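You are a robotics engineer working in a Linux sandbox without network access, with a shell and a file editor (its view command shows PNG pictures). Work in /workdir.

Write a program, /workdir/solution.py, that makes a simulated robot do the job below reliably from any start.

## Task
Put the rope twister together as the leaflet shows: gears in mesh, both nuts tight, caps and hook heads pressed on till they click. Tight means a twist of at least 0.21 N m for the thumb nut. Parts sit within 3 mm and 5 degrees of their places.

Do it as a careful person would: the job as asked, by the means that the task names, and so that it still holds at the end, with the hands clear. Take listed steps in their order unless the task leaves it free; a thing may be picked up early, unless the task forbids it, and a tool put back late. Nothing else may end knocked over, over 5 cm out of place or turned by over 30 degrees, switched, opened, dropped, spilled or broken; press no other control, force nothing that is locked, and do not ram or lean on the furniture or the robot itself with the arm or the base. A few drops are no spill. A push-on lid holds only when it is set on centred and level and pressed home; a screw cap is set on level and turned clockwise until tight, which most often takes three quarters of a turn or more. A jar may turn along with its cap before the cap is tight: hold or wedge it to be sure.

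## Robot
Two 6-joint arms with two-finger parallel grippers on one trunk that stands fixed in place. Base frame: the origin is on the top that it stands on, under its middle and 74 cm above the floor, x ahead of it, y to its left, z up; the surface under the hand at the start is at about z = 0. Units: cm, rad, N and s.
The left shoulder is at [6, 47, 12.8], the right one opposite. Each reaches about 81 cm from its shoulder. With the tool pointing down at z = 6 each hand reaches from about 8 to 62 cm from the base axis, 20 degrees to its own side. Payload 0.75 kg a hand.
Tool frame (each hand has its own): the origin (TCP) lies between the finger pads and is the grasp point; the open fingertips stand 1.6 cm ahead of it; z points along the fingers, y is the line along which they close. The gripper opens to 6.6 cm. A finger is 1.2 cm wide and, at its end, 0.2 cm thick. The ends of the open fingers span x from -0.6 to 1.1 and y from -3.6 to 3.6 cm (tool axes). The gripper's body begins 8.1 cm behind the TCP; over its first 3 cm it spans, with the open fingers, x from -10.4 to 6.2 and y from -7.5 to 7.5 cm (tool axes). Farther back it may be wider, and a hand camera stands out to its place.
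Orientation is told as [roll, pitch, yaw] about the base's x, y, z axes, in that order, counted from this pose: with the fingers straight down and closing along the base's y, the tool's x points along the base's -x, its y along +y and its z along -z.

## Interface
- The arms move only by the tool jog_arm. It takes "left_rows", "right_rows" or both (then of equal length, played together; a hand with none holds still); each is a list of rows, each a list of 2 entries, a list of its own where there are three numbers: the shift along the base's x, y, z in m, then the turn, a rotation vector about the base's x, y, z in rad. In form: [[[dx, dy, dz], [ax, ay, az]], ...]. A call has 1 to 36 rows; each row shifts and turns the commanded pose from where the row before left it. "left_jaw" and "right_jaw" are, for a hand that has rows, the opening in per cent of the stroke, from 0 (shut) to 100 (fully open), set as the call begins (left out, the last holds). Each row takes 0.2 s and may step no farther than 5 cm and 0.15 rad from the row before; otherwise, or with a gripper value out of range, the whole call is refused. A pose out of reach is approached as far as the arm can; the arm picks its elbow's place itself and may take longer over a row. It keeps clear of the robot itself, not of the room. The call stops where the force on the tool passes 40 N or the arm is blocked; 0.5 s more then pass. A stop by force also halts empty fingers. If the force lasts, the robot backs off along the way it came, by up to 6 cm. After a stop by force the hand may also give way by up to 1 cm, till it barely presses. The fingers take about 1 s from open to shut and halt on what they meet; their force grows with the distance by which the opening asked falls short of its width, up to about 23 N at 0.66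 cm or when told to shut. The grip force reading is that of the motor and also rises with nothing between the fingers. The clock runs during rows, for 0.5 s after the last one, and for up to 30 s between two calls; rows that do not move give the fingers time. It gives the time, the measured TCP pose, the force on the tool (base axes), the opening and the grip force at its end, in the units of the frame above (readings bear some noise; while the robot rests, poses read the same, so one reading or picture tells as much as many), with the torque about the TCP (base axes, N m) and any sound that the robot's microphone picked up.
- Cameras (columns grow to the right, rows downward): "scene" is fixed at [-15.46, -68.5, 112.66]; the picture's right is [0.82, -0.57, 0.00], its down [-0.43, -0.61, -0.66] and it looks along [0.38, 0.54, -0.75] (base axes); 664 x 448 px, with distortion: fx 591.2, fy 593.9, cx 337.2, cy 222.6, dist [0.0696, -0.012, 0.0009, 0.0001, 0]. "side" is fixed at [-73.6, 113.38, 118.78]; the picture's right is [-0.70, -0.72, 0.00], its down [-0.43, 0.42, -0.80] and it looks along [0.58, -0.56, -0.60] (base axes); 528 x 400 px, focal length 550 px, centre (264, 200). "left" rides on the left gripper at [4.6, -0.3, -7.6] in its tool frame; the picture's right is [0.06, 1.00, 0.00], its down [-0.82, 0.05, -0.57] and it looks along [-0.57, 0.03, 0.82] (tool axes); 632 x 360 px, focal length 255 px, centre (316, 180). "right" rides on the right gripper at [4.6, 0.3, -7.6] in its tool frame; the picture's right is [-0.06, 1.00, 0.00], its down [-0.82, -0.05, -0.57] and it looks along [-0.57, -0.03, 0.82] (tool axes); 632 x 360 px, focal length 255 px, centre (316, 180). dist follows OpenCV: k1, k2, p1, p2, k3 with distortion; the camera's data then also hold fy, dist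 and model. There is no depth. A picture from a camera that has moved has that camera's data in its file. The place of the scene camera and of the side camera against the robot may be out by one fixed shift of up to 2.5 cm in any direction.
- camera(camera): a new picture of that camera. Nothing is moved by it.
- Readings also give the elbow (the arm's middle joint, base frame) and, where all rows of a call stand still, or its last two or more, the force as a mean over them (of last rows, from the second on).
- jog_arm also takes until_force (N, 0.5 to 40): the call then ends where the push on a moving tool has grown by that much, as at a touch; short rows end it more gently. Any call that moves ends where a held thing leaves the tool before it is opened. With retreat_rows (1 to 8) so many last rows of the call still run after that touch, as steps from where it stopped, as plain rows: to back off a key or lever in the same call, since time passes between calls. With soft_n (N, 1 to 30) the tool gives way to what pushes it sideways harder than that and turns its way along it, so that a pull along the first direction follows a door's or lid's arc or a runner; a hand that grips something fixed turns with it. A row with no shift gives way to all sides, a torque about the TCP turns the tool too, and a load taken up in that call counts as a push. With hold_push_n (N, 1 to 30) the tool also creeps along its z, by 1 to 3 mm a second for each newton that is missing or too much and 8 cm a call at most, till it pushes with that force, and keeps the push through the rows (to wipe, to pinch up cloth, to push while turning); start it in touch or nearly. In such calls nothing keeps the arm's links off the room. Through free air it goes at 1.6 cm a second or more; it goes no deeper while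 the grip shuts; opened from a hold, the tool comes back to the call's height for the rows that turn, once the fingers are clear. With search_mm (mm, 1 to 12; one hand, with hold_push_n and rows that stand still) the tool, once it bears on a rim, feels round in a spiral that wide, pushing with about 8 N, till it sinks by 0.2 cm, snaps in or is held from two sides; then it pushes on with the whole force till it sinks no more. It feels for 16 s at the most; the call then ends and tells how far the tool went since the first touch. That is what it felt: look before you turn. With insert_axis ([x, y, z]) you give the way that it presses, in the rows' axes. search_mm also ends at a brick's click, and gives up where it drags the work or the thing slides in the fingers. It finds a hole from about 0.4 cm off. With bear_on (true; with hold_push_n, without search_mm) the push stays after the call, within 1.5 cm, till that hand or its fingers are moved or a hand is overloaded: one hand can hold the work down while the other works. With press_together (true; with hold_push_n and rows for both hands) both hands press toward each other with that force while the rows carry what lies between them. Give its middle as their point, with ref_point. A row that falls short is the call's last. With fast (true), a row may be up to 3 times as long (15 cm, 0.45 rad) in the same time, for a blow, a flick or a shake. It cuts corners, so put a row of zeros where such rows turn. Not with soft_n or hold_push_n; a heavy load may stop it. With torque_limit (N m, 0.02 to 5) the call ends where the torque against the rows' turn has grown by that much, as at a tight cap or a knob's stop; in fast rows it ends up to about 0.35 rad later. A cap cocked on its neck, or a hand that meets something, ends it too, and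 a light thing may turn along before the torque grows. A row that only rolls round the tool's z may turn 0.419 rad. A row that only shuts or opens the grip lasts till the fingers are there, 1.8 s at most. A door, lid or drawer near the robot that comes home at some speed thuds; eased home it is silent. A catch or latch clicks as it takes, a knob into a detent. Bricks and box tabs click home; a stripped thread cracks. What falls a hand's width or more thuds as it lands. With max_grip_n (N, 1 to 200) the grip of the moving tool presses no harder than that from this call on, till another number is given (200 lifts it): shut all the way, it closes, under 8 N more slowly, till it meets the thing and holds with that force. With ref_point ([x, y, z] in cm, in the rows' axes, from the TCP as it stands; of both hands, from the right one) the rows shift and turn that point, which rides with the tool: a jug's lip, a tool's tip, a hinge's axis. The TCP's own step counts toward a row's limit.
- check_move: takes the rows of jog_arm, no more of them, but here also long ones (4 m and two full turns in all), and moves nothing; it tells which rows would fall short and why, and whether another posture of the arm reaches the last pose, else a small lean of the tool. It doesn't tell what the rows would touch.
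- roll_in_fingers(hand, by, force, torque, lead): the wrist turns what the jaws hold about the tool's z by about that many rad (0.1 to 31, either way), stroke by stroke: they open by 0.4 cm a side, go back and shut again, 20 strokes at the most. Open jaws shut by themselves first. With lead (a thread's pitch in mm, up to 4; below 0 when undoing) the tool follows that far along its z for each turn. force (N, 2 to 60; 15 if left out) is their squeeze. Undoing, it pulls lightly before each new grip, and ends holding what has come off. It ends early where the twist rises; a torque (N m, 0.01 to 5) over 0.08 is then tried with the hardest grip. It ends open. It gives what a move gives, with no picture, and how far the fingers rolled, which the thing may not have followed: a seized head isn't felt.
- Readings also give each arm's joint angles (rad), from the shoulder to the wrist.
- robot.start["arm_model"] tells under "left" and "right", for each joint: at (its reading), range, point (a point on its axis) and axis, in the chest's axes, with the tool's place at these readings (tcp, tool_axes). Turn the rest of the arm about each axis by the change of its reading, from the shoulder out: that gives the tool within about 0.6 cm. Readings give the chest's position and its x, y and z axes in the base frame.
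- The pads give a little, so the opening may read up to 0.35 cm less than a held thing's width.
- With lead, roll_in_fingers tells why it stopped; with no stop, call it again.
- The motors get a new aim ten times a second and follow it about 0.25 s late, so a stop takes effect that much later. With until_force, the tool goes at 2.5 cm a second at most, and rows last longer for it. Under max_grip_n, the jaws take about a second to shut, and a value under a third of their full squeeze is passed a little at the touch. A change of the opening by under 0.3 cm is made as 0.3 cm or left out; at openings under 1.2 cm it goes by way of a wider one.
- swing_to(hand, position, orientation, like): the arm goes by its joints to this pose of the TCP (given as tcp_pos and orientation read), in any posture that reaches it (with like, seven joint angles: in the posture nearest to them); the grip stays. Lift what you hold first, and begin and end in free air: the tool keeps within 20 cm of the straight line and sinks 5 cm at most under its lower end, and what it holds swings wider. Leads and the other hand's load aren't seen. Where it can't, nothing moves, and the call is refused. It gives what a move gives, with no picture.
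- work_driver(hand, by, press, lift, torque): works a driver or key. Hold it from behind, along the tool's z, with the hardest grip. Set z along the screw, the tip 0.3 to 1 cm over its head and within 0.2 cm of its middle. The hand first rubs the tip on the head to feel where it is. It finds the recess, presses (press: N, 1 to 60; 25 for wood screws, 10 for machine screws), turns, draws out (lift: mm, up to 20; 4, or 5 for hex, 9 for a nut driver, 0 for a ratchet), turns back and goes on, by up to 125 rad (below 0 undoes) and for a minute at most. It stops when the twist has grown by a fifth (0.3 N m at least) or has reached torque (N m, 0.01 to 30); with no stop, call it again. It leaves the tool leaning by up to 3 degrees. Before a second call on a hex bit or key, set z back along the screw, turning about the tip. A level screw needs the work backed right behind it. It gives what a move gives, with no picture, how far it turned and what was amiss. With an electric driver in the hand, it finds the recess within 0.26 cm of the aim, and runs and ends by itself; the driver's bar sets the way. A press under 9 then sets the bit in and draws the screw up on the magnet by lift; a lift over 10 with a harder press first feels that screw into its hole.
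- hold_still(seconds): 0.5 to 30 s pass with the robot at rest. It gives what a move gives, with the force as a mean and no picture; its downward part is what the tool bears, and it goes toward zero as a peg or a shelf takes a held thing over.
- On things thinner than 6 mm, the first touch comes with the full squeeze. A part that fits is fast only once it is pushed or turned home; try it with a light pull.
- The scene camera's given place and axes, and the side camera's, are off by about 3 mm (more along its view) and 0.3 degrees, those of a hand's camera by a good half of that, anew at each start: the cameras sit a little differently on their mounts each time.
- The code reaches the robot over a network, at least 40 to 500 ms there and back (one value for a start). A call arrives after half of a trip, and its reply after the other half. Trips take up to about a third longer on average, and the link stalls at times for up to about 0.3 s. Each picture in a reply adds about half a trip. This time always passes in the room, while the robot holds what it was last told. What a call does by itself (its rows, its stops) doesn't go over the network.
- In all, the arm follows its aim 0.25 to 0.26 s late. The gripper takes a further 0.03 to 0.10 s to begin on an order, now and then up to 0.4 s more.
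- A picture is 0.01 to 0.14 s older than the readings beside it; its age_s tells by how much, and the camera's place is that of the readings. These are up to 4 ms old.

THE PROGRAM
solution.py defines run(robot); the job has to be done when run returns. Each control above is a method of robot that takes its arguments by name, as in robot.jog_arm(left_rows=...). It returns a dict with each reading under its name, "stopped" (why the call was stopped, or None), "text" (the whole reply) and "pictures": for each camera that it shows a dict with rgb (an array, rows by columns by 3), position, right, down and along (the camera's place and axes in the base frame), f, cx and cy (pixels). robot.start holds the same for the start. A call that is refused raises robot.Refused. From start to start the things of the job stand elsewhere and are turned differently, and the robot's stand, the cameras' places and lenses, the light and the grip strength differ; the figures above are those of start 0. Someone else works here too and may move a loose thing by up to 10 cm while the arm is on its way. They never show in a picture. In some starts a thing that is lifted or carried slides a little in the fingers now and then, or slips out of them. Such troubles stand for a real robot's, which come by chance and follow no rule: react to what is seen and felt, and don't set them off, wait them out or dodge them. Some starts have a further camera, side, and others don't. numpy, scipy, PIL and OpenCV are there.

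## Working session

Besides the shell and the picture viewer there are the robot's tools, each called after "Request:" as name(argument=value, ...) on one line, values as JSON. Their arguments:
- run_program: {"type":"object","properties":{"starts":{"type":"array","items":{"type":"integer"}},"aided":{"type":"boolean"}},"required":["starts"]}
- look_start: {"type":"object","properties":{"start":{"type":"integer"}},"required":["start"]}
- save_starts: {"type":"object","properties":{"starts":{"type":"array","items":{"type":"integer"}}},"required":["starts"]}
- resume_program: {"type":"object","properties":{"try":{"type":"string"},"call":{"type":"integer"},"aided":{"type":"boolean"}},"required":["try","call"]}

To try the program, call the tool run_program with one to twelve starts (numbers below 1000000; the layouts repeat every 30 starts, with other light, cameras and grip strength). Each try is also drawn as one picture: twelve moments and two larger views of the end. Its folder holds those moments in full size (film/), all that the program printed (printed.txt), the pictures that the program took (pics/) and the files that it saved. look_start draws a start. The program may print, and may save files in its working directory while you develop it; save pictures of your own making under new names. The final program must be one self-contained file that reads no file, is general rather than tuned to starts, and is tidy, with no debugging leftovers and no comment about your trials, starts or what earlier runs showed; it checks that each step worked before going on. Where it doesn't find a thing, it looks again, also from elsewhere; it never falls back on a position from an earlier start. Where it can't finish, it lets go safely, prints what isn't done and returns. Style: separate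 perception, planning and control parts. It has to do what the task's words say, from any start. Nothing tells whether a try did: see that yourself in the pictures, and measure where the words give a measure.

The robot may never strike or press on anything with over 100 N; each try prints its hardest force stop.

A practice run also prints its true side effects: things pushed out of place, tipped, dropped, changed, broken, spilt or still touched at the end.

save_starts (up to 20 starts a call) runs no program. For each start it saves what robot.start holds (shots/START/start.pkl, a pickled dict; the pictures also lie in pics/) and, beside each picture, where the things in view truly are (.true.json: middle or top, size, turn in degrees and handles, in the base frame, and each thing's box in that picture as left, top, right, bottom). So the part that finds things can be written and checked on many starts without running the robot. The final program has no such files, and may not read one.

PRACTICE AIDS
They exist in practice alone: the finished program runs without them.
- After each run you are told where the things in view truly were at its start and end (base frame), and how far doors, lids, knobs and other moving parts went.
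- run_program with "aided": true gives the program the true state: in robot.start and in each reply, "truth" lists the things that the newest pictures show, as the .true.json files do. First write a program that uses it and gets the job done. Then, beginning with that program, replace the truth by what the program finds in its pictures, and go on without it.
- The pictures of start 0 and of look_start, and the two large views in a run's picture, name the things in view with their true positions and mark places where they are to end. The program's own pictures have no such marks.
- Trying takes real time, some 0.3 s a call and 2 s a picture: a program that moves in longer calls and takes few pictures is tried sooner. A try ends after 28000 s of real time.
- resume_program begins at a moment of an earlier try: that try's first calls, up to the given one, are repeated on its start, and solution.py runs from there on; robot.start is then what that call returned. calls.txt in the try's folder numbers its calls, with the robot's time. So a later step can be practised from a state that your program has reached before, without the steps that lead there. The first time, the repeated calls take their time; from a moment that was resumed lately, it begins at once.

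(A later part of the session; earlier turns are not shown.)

```bash
cd /workdir; grep -B16 -A6 -h "stopped as it rose" runs/035_start103/log.txt | cut -c1-330; echo; grep -B8 -A3 -h "has slid" runs/035_start101/log.txt | cut -c1-190; echo; awk '/PICK small gear left \[11.52/{f=1} f{print; n++} n>42{exit}' runs/035_start100/log.txt | cut -c1-170
```

```text
PICK thumb nut right [45.28 -15.35 0.00] yaw 38 tilt 0.0 lean 0.00 wt 0.00 op 1.6 cost 1.7 spot [23.00 0.00 0.00] yaw 52 tilt 0.0
# 963 t2482 jog_ l 18 [-11.87  22.19   9.59]  -> [28.14, 39.38, 22.14] F [5.8, -2.7, 3.0] op 4.54  
# 964 t2485 jog_ r 10 [ 14.77  20.38 -14.31] {'right_jaw': 67.42} -> [43.8, -15.86, 8.56] F [-8.0, -7.6, -1.5] op 4.48  
  again True 0.94 [45.16 -15.52 0.07] yaw 37 tilt 0.1 (-1.2 -1.7 0.7|2 -1 -12) TRUE [44.4, -15.8, 0.9] yaw 38.0 tilt 0
# 966 t2489 jog_ r 10 [-0.28 -0.26 -5.27]  -> [43.99, -15.54, 3.72] F [2.4, 1.6, 3.7] op 4.48  
   miss (-3.7 0.9 -6.4|-17 11 2) 0.84
  again True 0.87 [45.24 -15.43 0.04] yaw 39 tilt 0.3 (0.8 0.9 -0.3|1 -3 28) TRUE [44.4, -15.8, 0.9] yaw 38.0 tilt 0
# 968 t2494 jog_ r 13 [0.45 0.   0.6 ]  -> [44.39, -15.6, 4.3] F [2.5, 2.4, 3.6] op 4.48  
   miss (-0.4 -0.4 -0.3|1 5 -6) 0.84
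# 969 t2496 jog_ r 4 [-0.05 -0.03 -2.28]  -> [44.34, -15.63, 2.1] F [2.7, 2.3, 3.2] op 4.48  
   descended (-0.9 -0.9 0.8|1 4 -6) 0.83
  down thumb nut 0.89
# 971 t2498 jog_ r 1 [0. 0. 0.] {'right_jaw': 0.0} -> [44.39, -15.72, 1.99] F [3.6, 3.5, 9.1] op 2.74  
  pinched (0.4 -0.5 -0.3|-3 -2 10)
  load 89 [-0.16 -0.01  2.08] bias (0.3 0.0 0.4|-12 57 22)
# 973 t2502 jog_ r 5 [0.53 0.25 6.68]  -> [44.62, -15.6, 5.89] F [2.9, 2.8, 1.3] op 0.0 stopped in row 5 (right hand): the held thing left the tool; the commanded pose is now the measured one stopped in row 5 (right hand): the held thing left the tool; the commanded pose is now the measured one
!! TROUBLE the right arm was stopped as it rose
# 974 t2503 jog_ r 3 [0. 0. 0.]  -> [44.61, -15.61, 5.87] F [3.1, 2.9, 1.5] op 0.0  
# 975 t2505 jog_ r 3 [0. 0. 0.]  -> [44.6, -15.61, 5.85] F [2.3, 1.7, 1.2] op 0.0  
# 976 t2506 jog_ r 1 [0. 0. 0.] {'right_jaw': 12.88} -> [44.6, -15.62, 5.85] F [1.9, 1.3, 0.4] op 0.8  
# 977 t2508 jog_ r 6 [0.07 0.02 6.32]  -> [44.66, -15.62, 10.5] F [-1.2, -0.5, -5.2] op 0.8  
# 978 t2512 jog_ r 10 [-15.41 -20.53   9.56]  -> [29.86, -35.54, 22.34] F [6.1, 3.7, 2.6] op 0.8  
# 979 t2515 jog_ l 9 [  3.9  -23.01  -5.57] {'left_jaw': 100.0} -> [31.67, 16.89, 16.36] F [-5.6, 6.8, -1.8] op 6.6  

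   descended (-0.1 -0.1 0.2|0 0 -1) 0.39
  down spacer 0.98
# 562 t1070 jog_ l 1 [0. 0. 0.] {'left_jaw': 0.0} -> [7.32, 32.94, 1.76] F [-0.2, -4.2, 8.7] op 1.66  
  pinched (0.3 0.2 -0.2|-0 0 0)
  load 45 [0.04 0.01 2.12] bias (-0.6 0.0 0.8|1 -18 4)
# 564 t1071 jog_ l 4 [-0.12 -1.39  0.27]  -> [7.18, 32.09, 1.9] F [-2.1, 6.1, -0.1] op 1.66  
# 565 t1073 jog_ l 5 [-0.06 -0.18  4.66]  -> [7.04, 32.05, 6.08] F [0.6, -0.2, -6.4] op 1.66  
  follow True 0.77 (-1.6 0.1 3.1|-2 -48 -0) [7.60 34.13 4.04] yaw 1 tilt 2.7 TRUE [8.1, 33.8, 4.9] yaw 70.0 tilt 1
!! TROUBLE the spacer has slid in the fingers
# 567 t1074 jog_ l 3 [0. 0. 0.]  -> [7.03, 32.03, 6.13] F [0.2, 1.0, -6.1] op 1.66  
# 568 t1076 jog_ l 6 [-0.13  0.1   5.26]  -> [6.91, 32.06, 11.23] F [-0.5, -1.0, -6.5] op 1.66  
SETDOWN [17.00 27.00 0.00] yaw 14 tilt 0.0
# 569 t1078 jog_ l 7 [ 9.89 -7.19 -5.65]  -> [16.79, 24.37, 6.29] F [0.4, -1.2, 2.8] op 1.66  
  follow True 0.73 (0.2 0.2 1.3|-2 65 1) [16.82 26.70 4.18] yaw 14 tilt 2.9 TRUE [17.2, 26.1, 5.2] yaw 83.0 tilt 2
!! TROUBLE the spacer has slid in the fingers
# 571 t1081 jog_ l 11 [-0.11  0.42 -3.23]  -> [16.83, 24.82, 3.05] F [1.7, -0.9, 4.0] op 1.66  
   miss (-1.0 0.7 -3.2|7 7 2) 0.57
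# 572 t1082 jog_ l 4 [-0.    0.02 -1.14]  -> [16.85, 24.78, 1.9] F [1.6, -1.6, 3.3] op 1.66  

PICK small gear left [11.52 12.79 2.14] yaw 38 tilt 113.6 lean 1.44 wt 0.56 op 1.6 cost 5.3 spot [12.00 11.00 0.00] yaw -6 tilt 0.0
# 200 t429 jog_ l 20 [-18.67  -8.68  -5.12] {'left_jaw': 42.42} -> [10.46, 15.43, 10.96] F [0.9, 0.2, 4.6] op 2.79  
  sight l (0.0 0.0 0.0|0 -0 0)
  again True 0.85 [11.47 12.80 2.28] yaw 38 tilt 113.7 (-0.6 0.1 1.4|-2 2 -2) TRUE [10.5, 14.3, 1.3] yaw -161.0 tilt 114
# 202 t433 jog_ l 10 [-0.07  0.26 -4.58]  -> [10.3, 15.63, 6.42] F [-0.4, -0.5, 5.2] op 2.79  
   miss (-0.6 2.1 -4.9|20 14 4) 0.40
  sight l (0.0 -0.0 0.1|-0 -0 0)
  again True 0.86 [11.49 12.73 2.24] yaw 38 tilt 113.8 (0.2 -0.7 -0.4|-4 1 1) TRUE [10.5, 14.3, 1.3] yaw -161.0 tilt 114
# 204 t436 jog_ l 12 [ 0.09 -0.29  0.42]  -> [10.54, 15.35, 6.79] F [0.0, -1.1, 4.0] op 2.79  
   miss (1.3 0.1 -0.6|3 2 6) 0.39
# 205 t439 jog_ l 8 [ 0.16  0.04 -4.45]  -> [10.72, 15.34, 2.38] F [-0.5, -1.2, 2.4] op 2.79  
   descended (0.2 0.9 0.7|-2 2 6) 0.37
  down small gear 0.77
# 207 t440 jog_ l 1 [0. 0. 0.] {'left_jaw': 0.0} -> [10.58, 15.44, 2.23] F [-1.5, 3.7, 3.9] op 1.08  
  pinched (0.2 -0.1 -0.1|-1 0 10)
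  load 64 [-2.64  0.03  1.75] bias (-0.3 -0.0 0.2|3 -9 0)
# 209 t443 jog_ l 5 [-0.18 -0.46  5.33]  -> [10.42, 15.55, 6.4] F [1.6, 0.0, -6.6] op 1.08  
  sight l (0.0 -0.1 0.1|-0 -0 0)
  follow True 1.36 (0.2 -0.3 1.5|-30 48 21) [11.61 12.65 6.28] yaw 38 tilt 111.7 TRUE [10.6, 14.3, 5.5] yaw -160.0 tilt 112
SETDOWN [12.00 11.00 0.00] yaw -6 tilt 0.0
# 211 t447 jog_ l 14 [ 1.14 -3.78  1.56]  -> [11.57, 11.1, 9.06] F [0.5, -0.8, 2.4] op 1.08  
  sight l (0.0 -0.0 -0.0|-0 0 0)
  follow True 1.32 (0.1 0.2 0.1|-12 4 -4) [12.28 10.25 5.88] yaw 3 tilt 45.2 TRUE [11.5, 11.4, 7.2] yaw -144.0 tilt 46
# 213 t450 jog_ l 10 [-0.04  0.31 -3.81]  -> [11.59, 11.46, 5.32] F [0.6, -1.2, 3.2] op 1.08  
   miss (0.6 0.7 -3.8|10 -10 2) 0.79
# 214 t452 jog_ l 4 [-0.01  0.02 -1.06]  -> [11.6, 11.52, 4.46] F [2.6, -4.5, 11.2] op 1.08  
# 215 t453 jog_ l 3 [0.   0.01 0.23]  -> [11.59, 11.54, 4.45] F [0.7, -2.4, 8.7] op 1.08  
# 216 t454 jog_ l 1 [0. 0. 0.] {'left_jaw': 29.24} -> [11.56, 11.6, 4.22] F [0.3, -1.6, 2.0] op 1.98  
# 217 t456 jog_ l 6 [ 0.07 -0.4   6.75]  -> [11.51, 11.47, 9.42] F [0.0, -0.3, -5.0] op 1.98  
== checkpoint 217 search real 295 cpu 53
SEARCH
# 218 t460 jog_ l 12 [16.37 28.19 11.71]  -> [28.1, 38.96, 22.46] F [5.4, -3.2, 3.6] op 1.98  
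# 219 t464 jog_ r 16 [-21.32  24.04   0.84] {'right_jaw': 100.0} -> [8.54, -11.75, 23.5] F [-0.4, 5.1, 2.7] op 6.56  
  sight r (-0.0 0.0 0.1|1 -0 0)
# 221 t467 jog_ r 7 [16.26 -1.99 -0.02] {'right_jaw': 100.0} -> [24.59, -14.04, 23.89] F [-4.3, -4.8, -5.2] op 6.56  
# 223 t469 jog_ r 5 [ 7.17  1.16 -1.65] {'right_jaw': 100.0} -> [31.8, -12.75, 22.8] F [0.5, 1.3, 4.4] op 6.56  
# 225 t472 jog_ r 6 [ 9.53 -7.27  0.78] {'right_jaw': 100.0} -> [41.15, -20.15, 23.0] F [-6.5, -4.2, -4.5] op 6.56  
# 227 t477 jog_ r 23 [ 0.73 -4.82 -3.74] {'right_jaw': 100.0} -> [41.92, -24.82, 19.24] F [-6.9, -4.1, -3.3] op 6.56  
  sight r (0.0 0.0 -0.0|0 0 0)
# 229 t480 jog_ r 5 [ 0.72  6.49 -2.16] {'right_jaw': 100.0} -> [42.96, -18.42, 17.61] F [1.6, 0.9, 4.1] op 6.56  
  sight r (0.0 0.0 0.0|0 -0 0)
# 231 t482 jog_ r 7 [-14.82  -2.42   4.07] {'right_jaw': 100.0} -> [28.19, -20.73, 20.1] F [0.2, -0.3, -6.3] op 6.56  
# 233 t485 jog_ r 7 [  1.57 -14.94   0.55]  -> [30.01, -35.36, 21.71] F [7.1, 3.5, 2.4] op 6.56  
```

```bash
cd /workdir && wc -l src/* && ls runs | tail -8
```

```text
   115 src/a_geometry.py
   290 src/b_models.py
   225 src/c_edges.py
   208 src/d_arm_model.py
   140 src/e_bench.py
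   127 src/f_parts.py
   126 src/g_watch.py
    96 src/g_xstray.py
   392 src/h_plan.py
   185 src/m_arm.py
   436 src/p_control.py
  2340 total
034_start60
034_start61
034_start62
034_start75
035_start100
035_start101
035_start102
035_start103
```

```bash
cd /workdir && cat src/a_geometry.py src/b_models.py
```

```text
"""Assembles the rope twister with the two arms, guided by the hand cameras.

Lengths are in cm, angles in rad, and poses are 4 x 4 matrices. The file has five parts:
geometry, the models of the things, perception, planning and control.
"""
import re
from collections import Counter
from contextlib import suppress
from dataclasses import dataclass, replace
from functools import cached_property, lru_cache
from itertools import product

import cv2
import numpy as np
from scipy.spatial.transform import Rotation

# ======================================================================================
# Geometry
# ======================================================================================

UP = np.array([0.0, 0.0, 1.0])
FINGERS_DOWN = np.diag([-1.0, 1.0, -1.0])


def norm(v):
    return float(np.linalg.norm(v))


def unit(v):
    return v / np.maximum(np.linalg.norm(v, axis=-1, keepdims=True), 1e-12)


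def wrap(angle, period=2 * np.pi):
    return (angle + period / 2) % period - period / 2


def polar(radius, angle):
    return np.stack([radius * np.cos(angle), radius * np.sin(angle)], axis=-1)


def turn(vector):
    """The rotation matrix of a rotation vector."""
    return cv2.Rodrigues(np.asarray(vector, float))[0]


def turn_vector(matrix):
    return Rotation.from_matrix(matrix).as_rotvec()


def pose(rotation, position):
    out = np.eye(4)
    out[:3, :3], out[:3, 3] = rotation, position
    return out


def inverse(frame):
    return pose(frame[:3, :3].T, -frame[:3, :3].T @ frame[:3, 3])


def nudge(step):
    """The pose of a shift followed by a rotation vector."""
    return pose(turn(step[3:6]), step[:3])


def nudged(frame, step):
    """A frame after a shift and a turn about its origin, both in the outer axes."""
    return pose(turn(step[3:]) @ frame[:3, :3], frame[:3, 3] + step[:3])


def upright(x, y, z=0.0, yaw=0.0):
    return pose(turn(UP * yaw), (x, y, z))


def raised(frame, height):
    return upright(0, 0, height) @ frame


def bearing(origin, point):
    return float(np.arctan2(point[1] - origin[1], point[0] - origin[0]))


def heading_of(tool):
    """Where a hand heads: the way from its camera's side across its fingers."""
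    return float(np.arctan2(-tool[0, 1], tool[1, 1]))


def yaw_of(frame):
    return float(np.arctan2(frame[1, 0], frame[0, 0]))


def tilt_of(frame):
    return float(np.arccos(np.clip(frame[2, 2], -1, 1)))


def apply(frame, points):
    return np.asarray(points, float) @ frame[:3, :3].T + frame[:3, 3]


def difference(goal, frame):
    """The shift and the rotation vector, in the outer axes, from a frame to a goal."""
    return np.r_[goal[:3, 3] - frame[:3, 3], turn_vector(goal[:3, :3] @ frame[:3, :3].T)]


def grid(*axes):
    return np.stack(np.meshgrid(*axes), axis=-1).reshape(-1, len(axes))


def signed_distance(mask):
    """How many cells each cell is from the edge of a mask, negative inside."""
    return cv2.distanceTransform(1 - mask, cv2.DIST_L2, 5) - cv2.distanceTransform(mask, cv2.DIST_L2, 5)


def jacobian(function, x, step=1e-5):
    value = function(x)
    return value, np.stack([(function(x + step * e) - value) / step for e in np.eye(len(x))], axis=1)


# ======================================================================================
# Models of the things
# ======================================================================================

class Prism:
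    """An upright solid: a flat outline between two heights."""

    GRID = 0.04

    def __init__(self, outline, low, high, spacing=0.15, rims=(True, True)):
        self.low, self.high, self.rims = low, high, rims
        self.outline = np.asarray(outline, float)
        self.points, self.tangents = self._resample(spacing)
        self.corner = self.outline.min(axis=0) - 0.6
        size = np.ceil((self.outline.max(axis=0) + 0.6 - self.corner) / self.GRID).astype(int)
        mask = np.zeros(size[::-1], np.uint8)
        cv2.fillPoly(mask, [np.round((self.outline - self.corner) / self.GRID * 16).astype(np.int32)], 1, shift=4)
        self.field = self.GRID * signed_distance(mask)

    def _resample(self, spacing):
        closed = np.vstack([self.outline, self.outline[:1]])
        run = np.r_[0, np.cumsum(np.linalg.norm(np.diff(closed, axis=0), axis=1))]
        count = int(run[-1] / spacing)
        at = (np.arange(count) + 0.5) * run[-1] / count

        def point(s):
            return np.stack([np.interp(s % run[-1], run, c) for c in closed.T], axis=1)
        chord = point(at + 0.4 * spacing) - point(at - 0.4 * spacing)
        straight = np.linalg.norm(chord, axis=1) > 0.76 * spacing
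        return point(at)[straight], unit(chord[straight])

    def distance(self, xy):
        """The signed distance from the outline, negative inside."""
        cell = (xy - self.corner) / self.GRID
        held = np.clip(cell, 0, np.array(self.field.shape[::-1]) - 1)
        index = np.rint(held).astype(int)
        return self.field[index[..., 1], index[..., 0]] + self.GRID * np.linalg.norm(cell - held, axis=-1)

    def gap(self, start, end):
        """How near the flat segments from start to end come to the outline."""
        share = np.linspace(0, 1, 10)[:, None, None]
        return self.distance(start + share * (end - start)).min(axis=0)

    def edges(self, eye):
        """Points and tangents of the edges that face the eye."""
        outward = np.c_[self.tangents[:, 1], -self.tangents[:, 0]]
        facing = np.sum(outward * (eye[:2] - self.points), axis=1) > 0
        keep = [(facing | (eye[2] < self.low)) & self.rims[0],
                (facing | (eye[2] > self.high) | (self.low == self.high)) & self.rims[1]]
        points = [np.c_[self.points[k], np.full(k.sum(), z)] for k, z in zip(keep, (self.low, self.high))]
        return np.vstack(points), np.vstack([np.c_[self.tangents[k], np.zeros(k.sum())] for k in keep])


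class Drum(Prism):
    """An upright cylinder; its top rim may be chamfered."""

    def __init__(self, radius, low, high, centre=(0, 0), rims=(True, True), chamfer=0.0):
        self.low, self.high, self.rims = low, high, rims
        self.radius, self.centre, self.chamfer = radius, np.array(centre, float), chamfer
        angles = np.linspace(0, 2 * np.pi, max(14, int(radius * 42)), endpoint=False)
        self.outline = self.points = self.centre + polar(radius, angles)
        self.tangents = polar(1.0, angles + np.pi / 2)

    def distance(self, xy):
        return np.linalg.norm(xy - self.centre, axis=-1) - self.radius

    def gap(self, start, end):
        run = end - start
        share = np.sum((self.centre - start) * run, axis=1) / np.maximum(np.sum(run * run, axis=1), 1e-12)
        return self.distance(start + np.clip(share, 0, 1)[:, None] * run)

    def edges(self, eye):
        points, tangents = super().edges(eye)
        away = eye[:2] - self.centre
        top = points[:, 2] == self.high
        if self.chamfer:
            radial = unit(points[top, :2] - self.centre)
            beyond = self.radius - radial @ away
            outer = (beyond > 0) & (beyond < eye[2] - self.high) | (eye[2] - self.high < beyond.clip(max=0))
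            points[top, 2] -= self.chamfer * outer
            points[top, :2] -= self.chamfer * radial * ~outer[:, None]
        length = self.high - self.chamfer - self.low
        if norm(away) > 2 * self.radius and length > 0.3:
            heights = self.low + np.arange(0.12, length - 0.08, 0.18)
            for side in (-1, 1):
                angle = np.arctan2(away[1], away[0]) + side * np.arccos(self.radius / norm(away))
                flank = np.tile(self.centre + polar(self.radius, angle), (len(heights), 1))
                points = np.vstack([points, np.c_[flank, heights]])
                tangents = np.vstack([tangents, np.tile(UP * side, (len(heights), 1))])
        return points, tangents


class Wire:
    """The loop on a hook head, which lies in the head's x-z plane."""

    ANGLES = np.linspace(-0.5, np.pi + 0.5, 24)
    POINTS = np.insert(polar(0.7, ANGLES) + (0, 3.35), 1, 0, axis=1)
    TANGENTS = np.insert(polar(1.0, ANGLES + np.pi / 2), 1, 0, axis=1)

    def edges(self, eye):
        aside = 0.12 * unit(np.cross(self.TANGENTS, eye - self.POINTS))
        points = np.vstack([self.POINTS - aside, self.POINTS + aside])
        return points, np.tile(self.TANGENTS, (2, 1)), np.zeros(len(points), int)


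class Shape:
    """A thing made of upright solids, with round marks (bores, screw heads) on their ends and thin extras."""

    def __init__(self, solids, marks=(), extras=()):
        self.solids = solids
        self.marks = [Drum(r, z, z, (x, y), rims=(False, True)) for x, y, z, r in marks] + list(extras)
        self.corners = np.array([(*xy, z) for s in solids for xy in s.outline[::2] for z in (s.low, s.high)])
        self.radius = max(np.linalg.norm(s.outline, axis=1).max() for s in solids)
        self.height = max(s.high for s in solids)
        self.middle = np.array([0, 0, (solids[0].low + solids[0].high) / 2])
        self.levels = np.array([(s.low, s.high) for s in solids])
        self.boxes = np.array([(s.outline.min(axis=0), s.outline.max(axis=0)) for s in solids])

    def hides(self, points, eye, margin):
        """Which of the points lie behind this shape, grown by the margin, as seen from the eye."""
        hidden = np.zeros(len(points), bool)
        ray = eye - points
        rise = np.where(np.abs(ray[:, 2]) < 1e-6, 1e-6, ray[:, 2])
        levels = self.levels[..., None] + [[-margin], [margin]]
        shares = np.clip(np.sort((levels - points[:, 2]) / rise, axis=1), 0, 1)
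        ends = points[:, :2] + shares[..., None] * ray[:, :2]
        near = (shares[:, 1] > shares[:, 0]) & np.all(
            (ends.max(axis=1) > self.boxes[:, :1] - margin) & (ends.min(axis=1) < self.boxes[:, 1:] + margin), axis=2)
        for i in np.flatnonzero(near.any(axis=1)):
            hidden[near[i]] |= self.solids[i].gap(*ends[i][:, near[i]]) < margin
        return hidden

    def grounded(self, rotation):
        """The pose in which the shape is so turned and touches the table, with its middle over the origin."""
        return pose(rotation, -np.r_[rotation[:2] @ self.middle, np.min(self.corners @ rotation[2])])

    def contains(self, points, margin):
        """Whether any of the points lies in this shape, grown by the margin."""
        return any(np.any((np.abs(points[:, 2] - (s.low + s.high) / 2) < (s.high - s.low) / 2 + margin)
                          & (s.distance(points[:, :2]) < margin)) for s in self.solids)

    def edges(self, eye):
        """Points, tangents and feature numbers of the edges that the eye sees."""
        found = [feature.edges(eye) for feature in self.solids + self.marks]
        points, tangents = np.vstack([f[0] for f in found]), np.vstack([f[1] for f in found])
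        feature = np.repeat(np.arange(len(found)), [len(f[0]) for f in found])
        seen = ~self.hides(points, eye, -0.07)
        return points[seen], tangents[seen], feature[seen]


BASE_TOP = 1.8
PIN_CIRCLE = 5.2
CRANK_AXLE = np.array([6.8, 0.0])
SHORT_PINS = polar(PIN_CIRCLE, np.radians([60, 180, 300]))
STUDS = polar(PIN_CIRCLE, np.radians([120, 240]))
AXLE_HEIGHT, PIN_HEIGHT, STUD_HEIGHT = 4.4, 1.1, 3.3
BASE_OUTLINE = np.array([[-8.5, -8], [12.5, -8], [12.5, 8], [-8.5, 8]])

BASE = Shape(
    [Prism(BASE_OUTLINE, -1.6, 0, spacing=0.3)]
    + [Drum(0.4, 0, AXLE_HEIGHT, c, chamfer=0.1) for c in ((0, 0), CRANK_AXLE)]
    + [Drum(0.25, 0, PIN_HEIGHT, c, chamfer=0.1) for c in SHORT_PINS]
    + [Drum(0.38, 0, STUD_HEIGHT, c, chamfer=0.08) for c in STUDS],
    [(x, y, 0.0, 0.43) for x in (-7.25, 11.25) for y in (-6.75, 6.75)])


def toothed(count, tip, root_width):
    """The outline of a gear of module 0.4, with a tooth on its x axis."""
    pitch = 0.2 * count
    flank = np.array([[np.sqrt((pitch - 0.5) ** 2 - root_width ** 2), root_width], [pitch, 0.255], [tip, 0.07]])
    tooth = np.vstack([flank * (1, -1), flank[::-1]])
    return np.vstack([tooth @ turn(UP * 2 * np.pi * k / count)[:2, :2].T for k in range(count)])


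def lobed(count, radius, depth):
    angles = np.linspace(0, 2 * np.pi, 80, endpoint=False)
    return polar(radius + depth * np.cos(count * angles), angles)


def ring_sector(inner, outer, half_angle):
    angles = np.linspace(-half_angle, half_angle, 90)
    return np.vstack([polar(outer, angles), polar(inner, angles[::-1])])


@dataclass(frozen=True, eq=False)
class Kind:
    """A kind of part. It looks the same after a turn by its period (0: after any turn).

    The fingers close on it over its width, with their tips at the grip point. Its top is lighter
    and yellower than the table by amounts within the two ranges of its tone."""
    name: str
    count: int
    shape: Shape
    width: float
    grip: tuple
    period: float = 0.0
    teeth: int = 0
    spike: Drum = None
    tone: tuple = ((-9, 9), (-9, 9))

    @cached_property
    def bulk(self):
        """The shape with what stands out of it but is too thin to fit."""
        return Shape(self.shape.solids + [self.spike] * bool(self.spike))

    @cached_property
    def figure(self):
        """The kind with the loop of wire by which its ends can be told apart."""
        if not self.spike:
            return self
        return replace(self, shape=Shape(self.shape.solids, [(0, 0, 0, 0.62)], [Wire()]), period=np.pi)

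    @property
    def top(self):
        return self.bulk.height

    @cached_property
    def end(self):
        """The height up to which the fingers find a hold above the grip point."""
        return max(solid.high for solid in self.shape.solids if solid.distance(np.array(self.grip[:2])) < 0)

    @property
    def steadiness(self):
        """The tilt from which the part falls back onto its foot."""
        return 0.9 if self.shape.radius > 1.5 else 0.4


CENTRE_GEAR = Kind("centre gear", 1, Shape(
    [Prism(toothed(18, 3.92, 0.305), 0.03, 1.18), Drum(1.185, 1.18, 3.4, chamfer=0.09)],
    [(0, 0, 3.4, 0.41), (0, 0, 0.03, 0.41)]),
    width=2.4, grip=(0, 0, 1.55), period=2 * np.pi / 18, teeth=18)
SMALL_GEAR = Kind("small gear", 3, Shape(
    [Prism(toothed(8, 1.94, 0.225), 0.03, 1.18, spacing=0.1), Drum(0.6, 1.18, 4.03, chamfer=0.15)]),
    width=1.2, grip=(0, 0, 1.7), period=2 * np.pi / 8, teeth=8)
CRANK_GEAR = Kind("crank gear", 1, Shape(
    [Prism(toothed(16, 3.54, 0.3), 0.04, 1.19), Drum(1.18, 1.19, 3.42, chamfer=0.09),
     Prism([[0.85, -0.78], [4.2, -0.78], [4.2, 0.78], [0.85, 0.78]], 2.53, 3.31),
     Drum(0.85, 3.31, 6.41, (3.49, 0), chamfer=0.3)], [(0, 0, 3.42, 0.415)]),
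    width=2.4, grip=(0, 0, 1.55), period=2 * np.pi, teeth=16)
SPACER = Kind("spacer", 2, Shape([Drum(0.895, 0, 1.22)], [(0, 0, 1.22, 0.455), (0, 0, 0, 0.455)]),
              width=1.8, grip=(0, 0, 0.35), tone=((-0.12, 9), (-9, 0.18)))
HORSESHOE = Kind("horseshoe plate", 1, Shape(
    [Prism(ring_sector(3.71, 6.73, 2.375), 0, 1.03, spacing=0.25)],
    [(*polar(PIN_CIRCLE, k * np.pi / 3), 1.03, 0.45 if k % 2 else 0.65) for k in range(-2, 3)]),
    width=3.0, grip=(PIN_CIRCLE, 0, 0.3), period=2 * np.pi)
NUT = Kind("thumb nut", 2, Shape(
    [Prism(lobed(5, 1.282, 0.137), 0.43, 1.77, spacing=0.12), Drum(0.9, 0, 0.43, rims=(True, False))],
    [(0, 0, 1.77, 0.42), (0, 0, 0, 0.42)]), width=2.85, grip=(0, 0, 0.45), period=2 * np.pi / 5)
CAP = Kind("axle cap", 2, Shape([Drum(0.875, 0, 1.5, chamfer=0.075)], [(0, 0, 0, 0.42)]),
           width=1.8, grip=(0, 0, 0.4), tone=((-9, -0.12), (-9, 0.18)))
HOOK = Kind("hook head", 3, Shape([Drum(1.0, 0, 2.05, chamfer=0.095)]),
            width=2.0, grip=(0, 0, 0.45), spike=Drum(0.85, 2.05, 4.1), tone=((-0.3, 9), (0.06, 9)))
KINDS = (CENTRE_GEAR, SMALL_GEAR, CRANK_GEAR, SPACER, HORSESHOE, NUT, CAP, HOOK)

TRUNK, TRUNK_SETBACK = ((5.3, 10.0), (3.2, 99.0)), np.array([6.0, 0.0])
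WORK_SPAN = 42.0
ARM_FOOT, FOOT_RIM = ((10.6, 1.5), (6.8, 17.0)), 11.8
LEAFLET_WIDTH, LEAFLET_DEPTH, LEAFLET_HEIGHT, LEAFLET_SLOPE = 42.0, 19.5, 26.5, 2.0


@dataclass(eq=False)
class Thing:
    kind: Kind
    pose: np.ndarray

    @property
    def xy(self):
        return self.pose[:2, 3]

    @property
    def middle(self):
        return apply(self.pose, UP * self.kind.top / 2)

    @property
    def top(self):
        return apply(self.pose, self.kind.bulk.corners)[:, 2].max()

    @property
    def stands(self):
        """Whether the thing stands upright on the table."""
        return tilt_of(self.pose) < 0.15 and self.pose[2, 3] < 0.6

    def covers(self, xy, margin=0.0):
        """Whether a spot lies under the thing, seen from above."""
        return self.kind.bulk.contains(apply(inverse(self.pose), [(*xy, z) for z in np.arange(0, self.top)]), margin)

    def is_among(self, things):
        return any(other.kind is self.kind and norm(other.middle - self.middle) < 1 for other in things)
```

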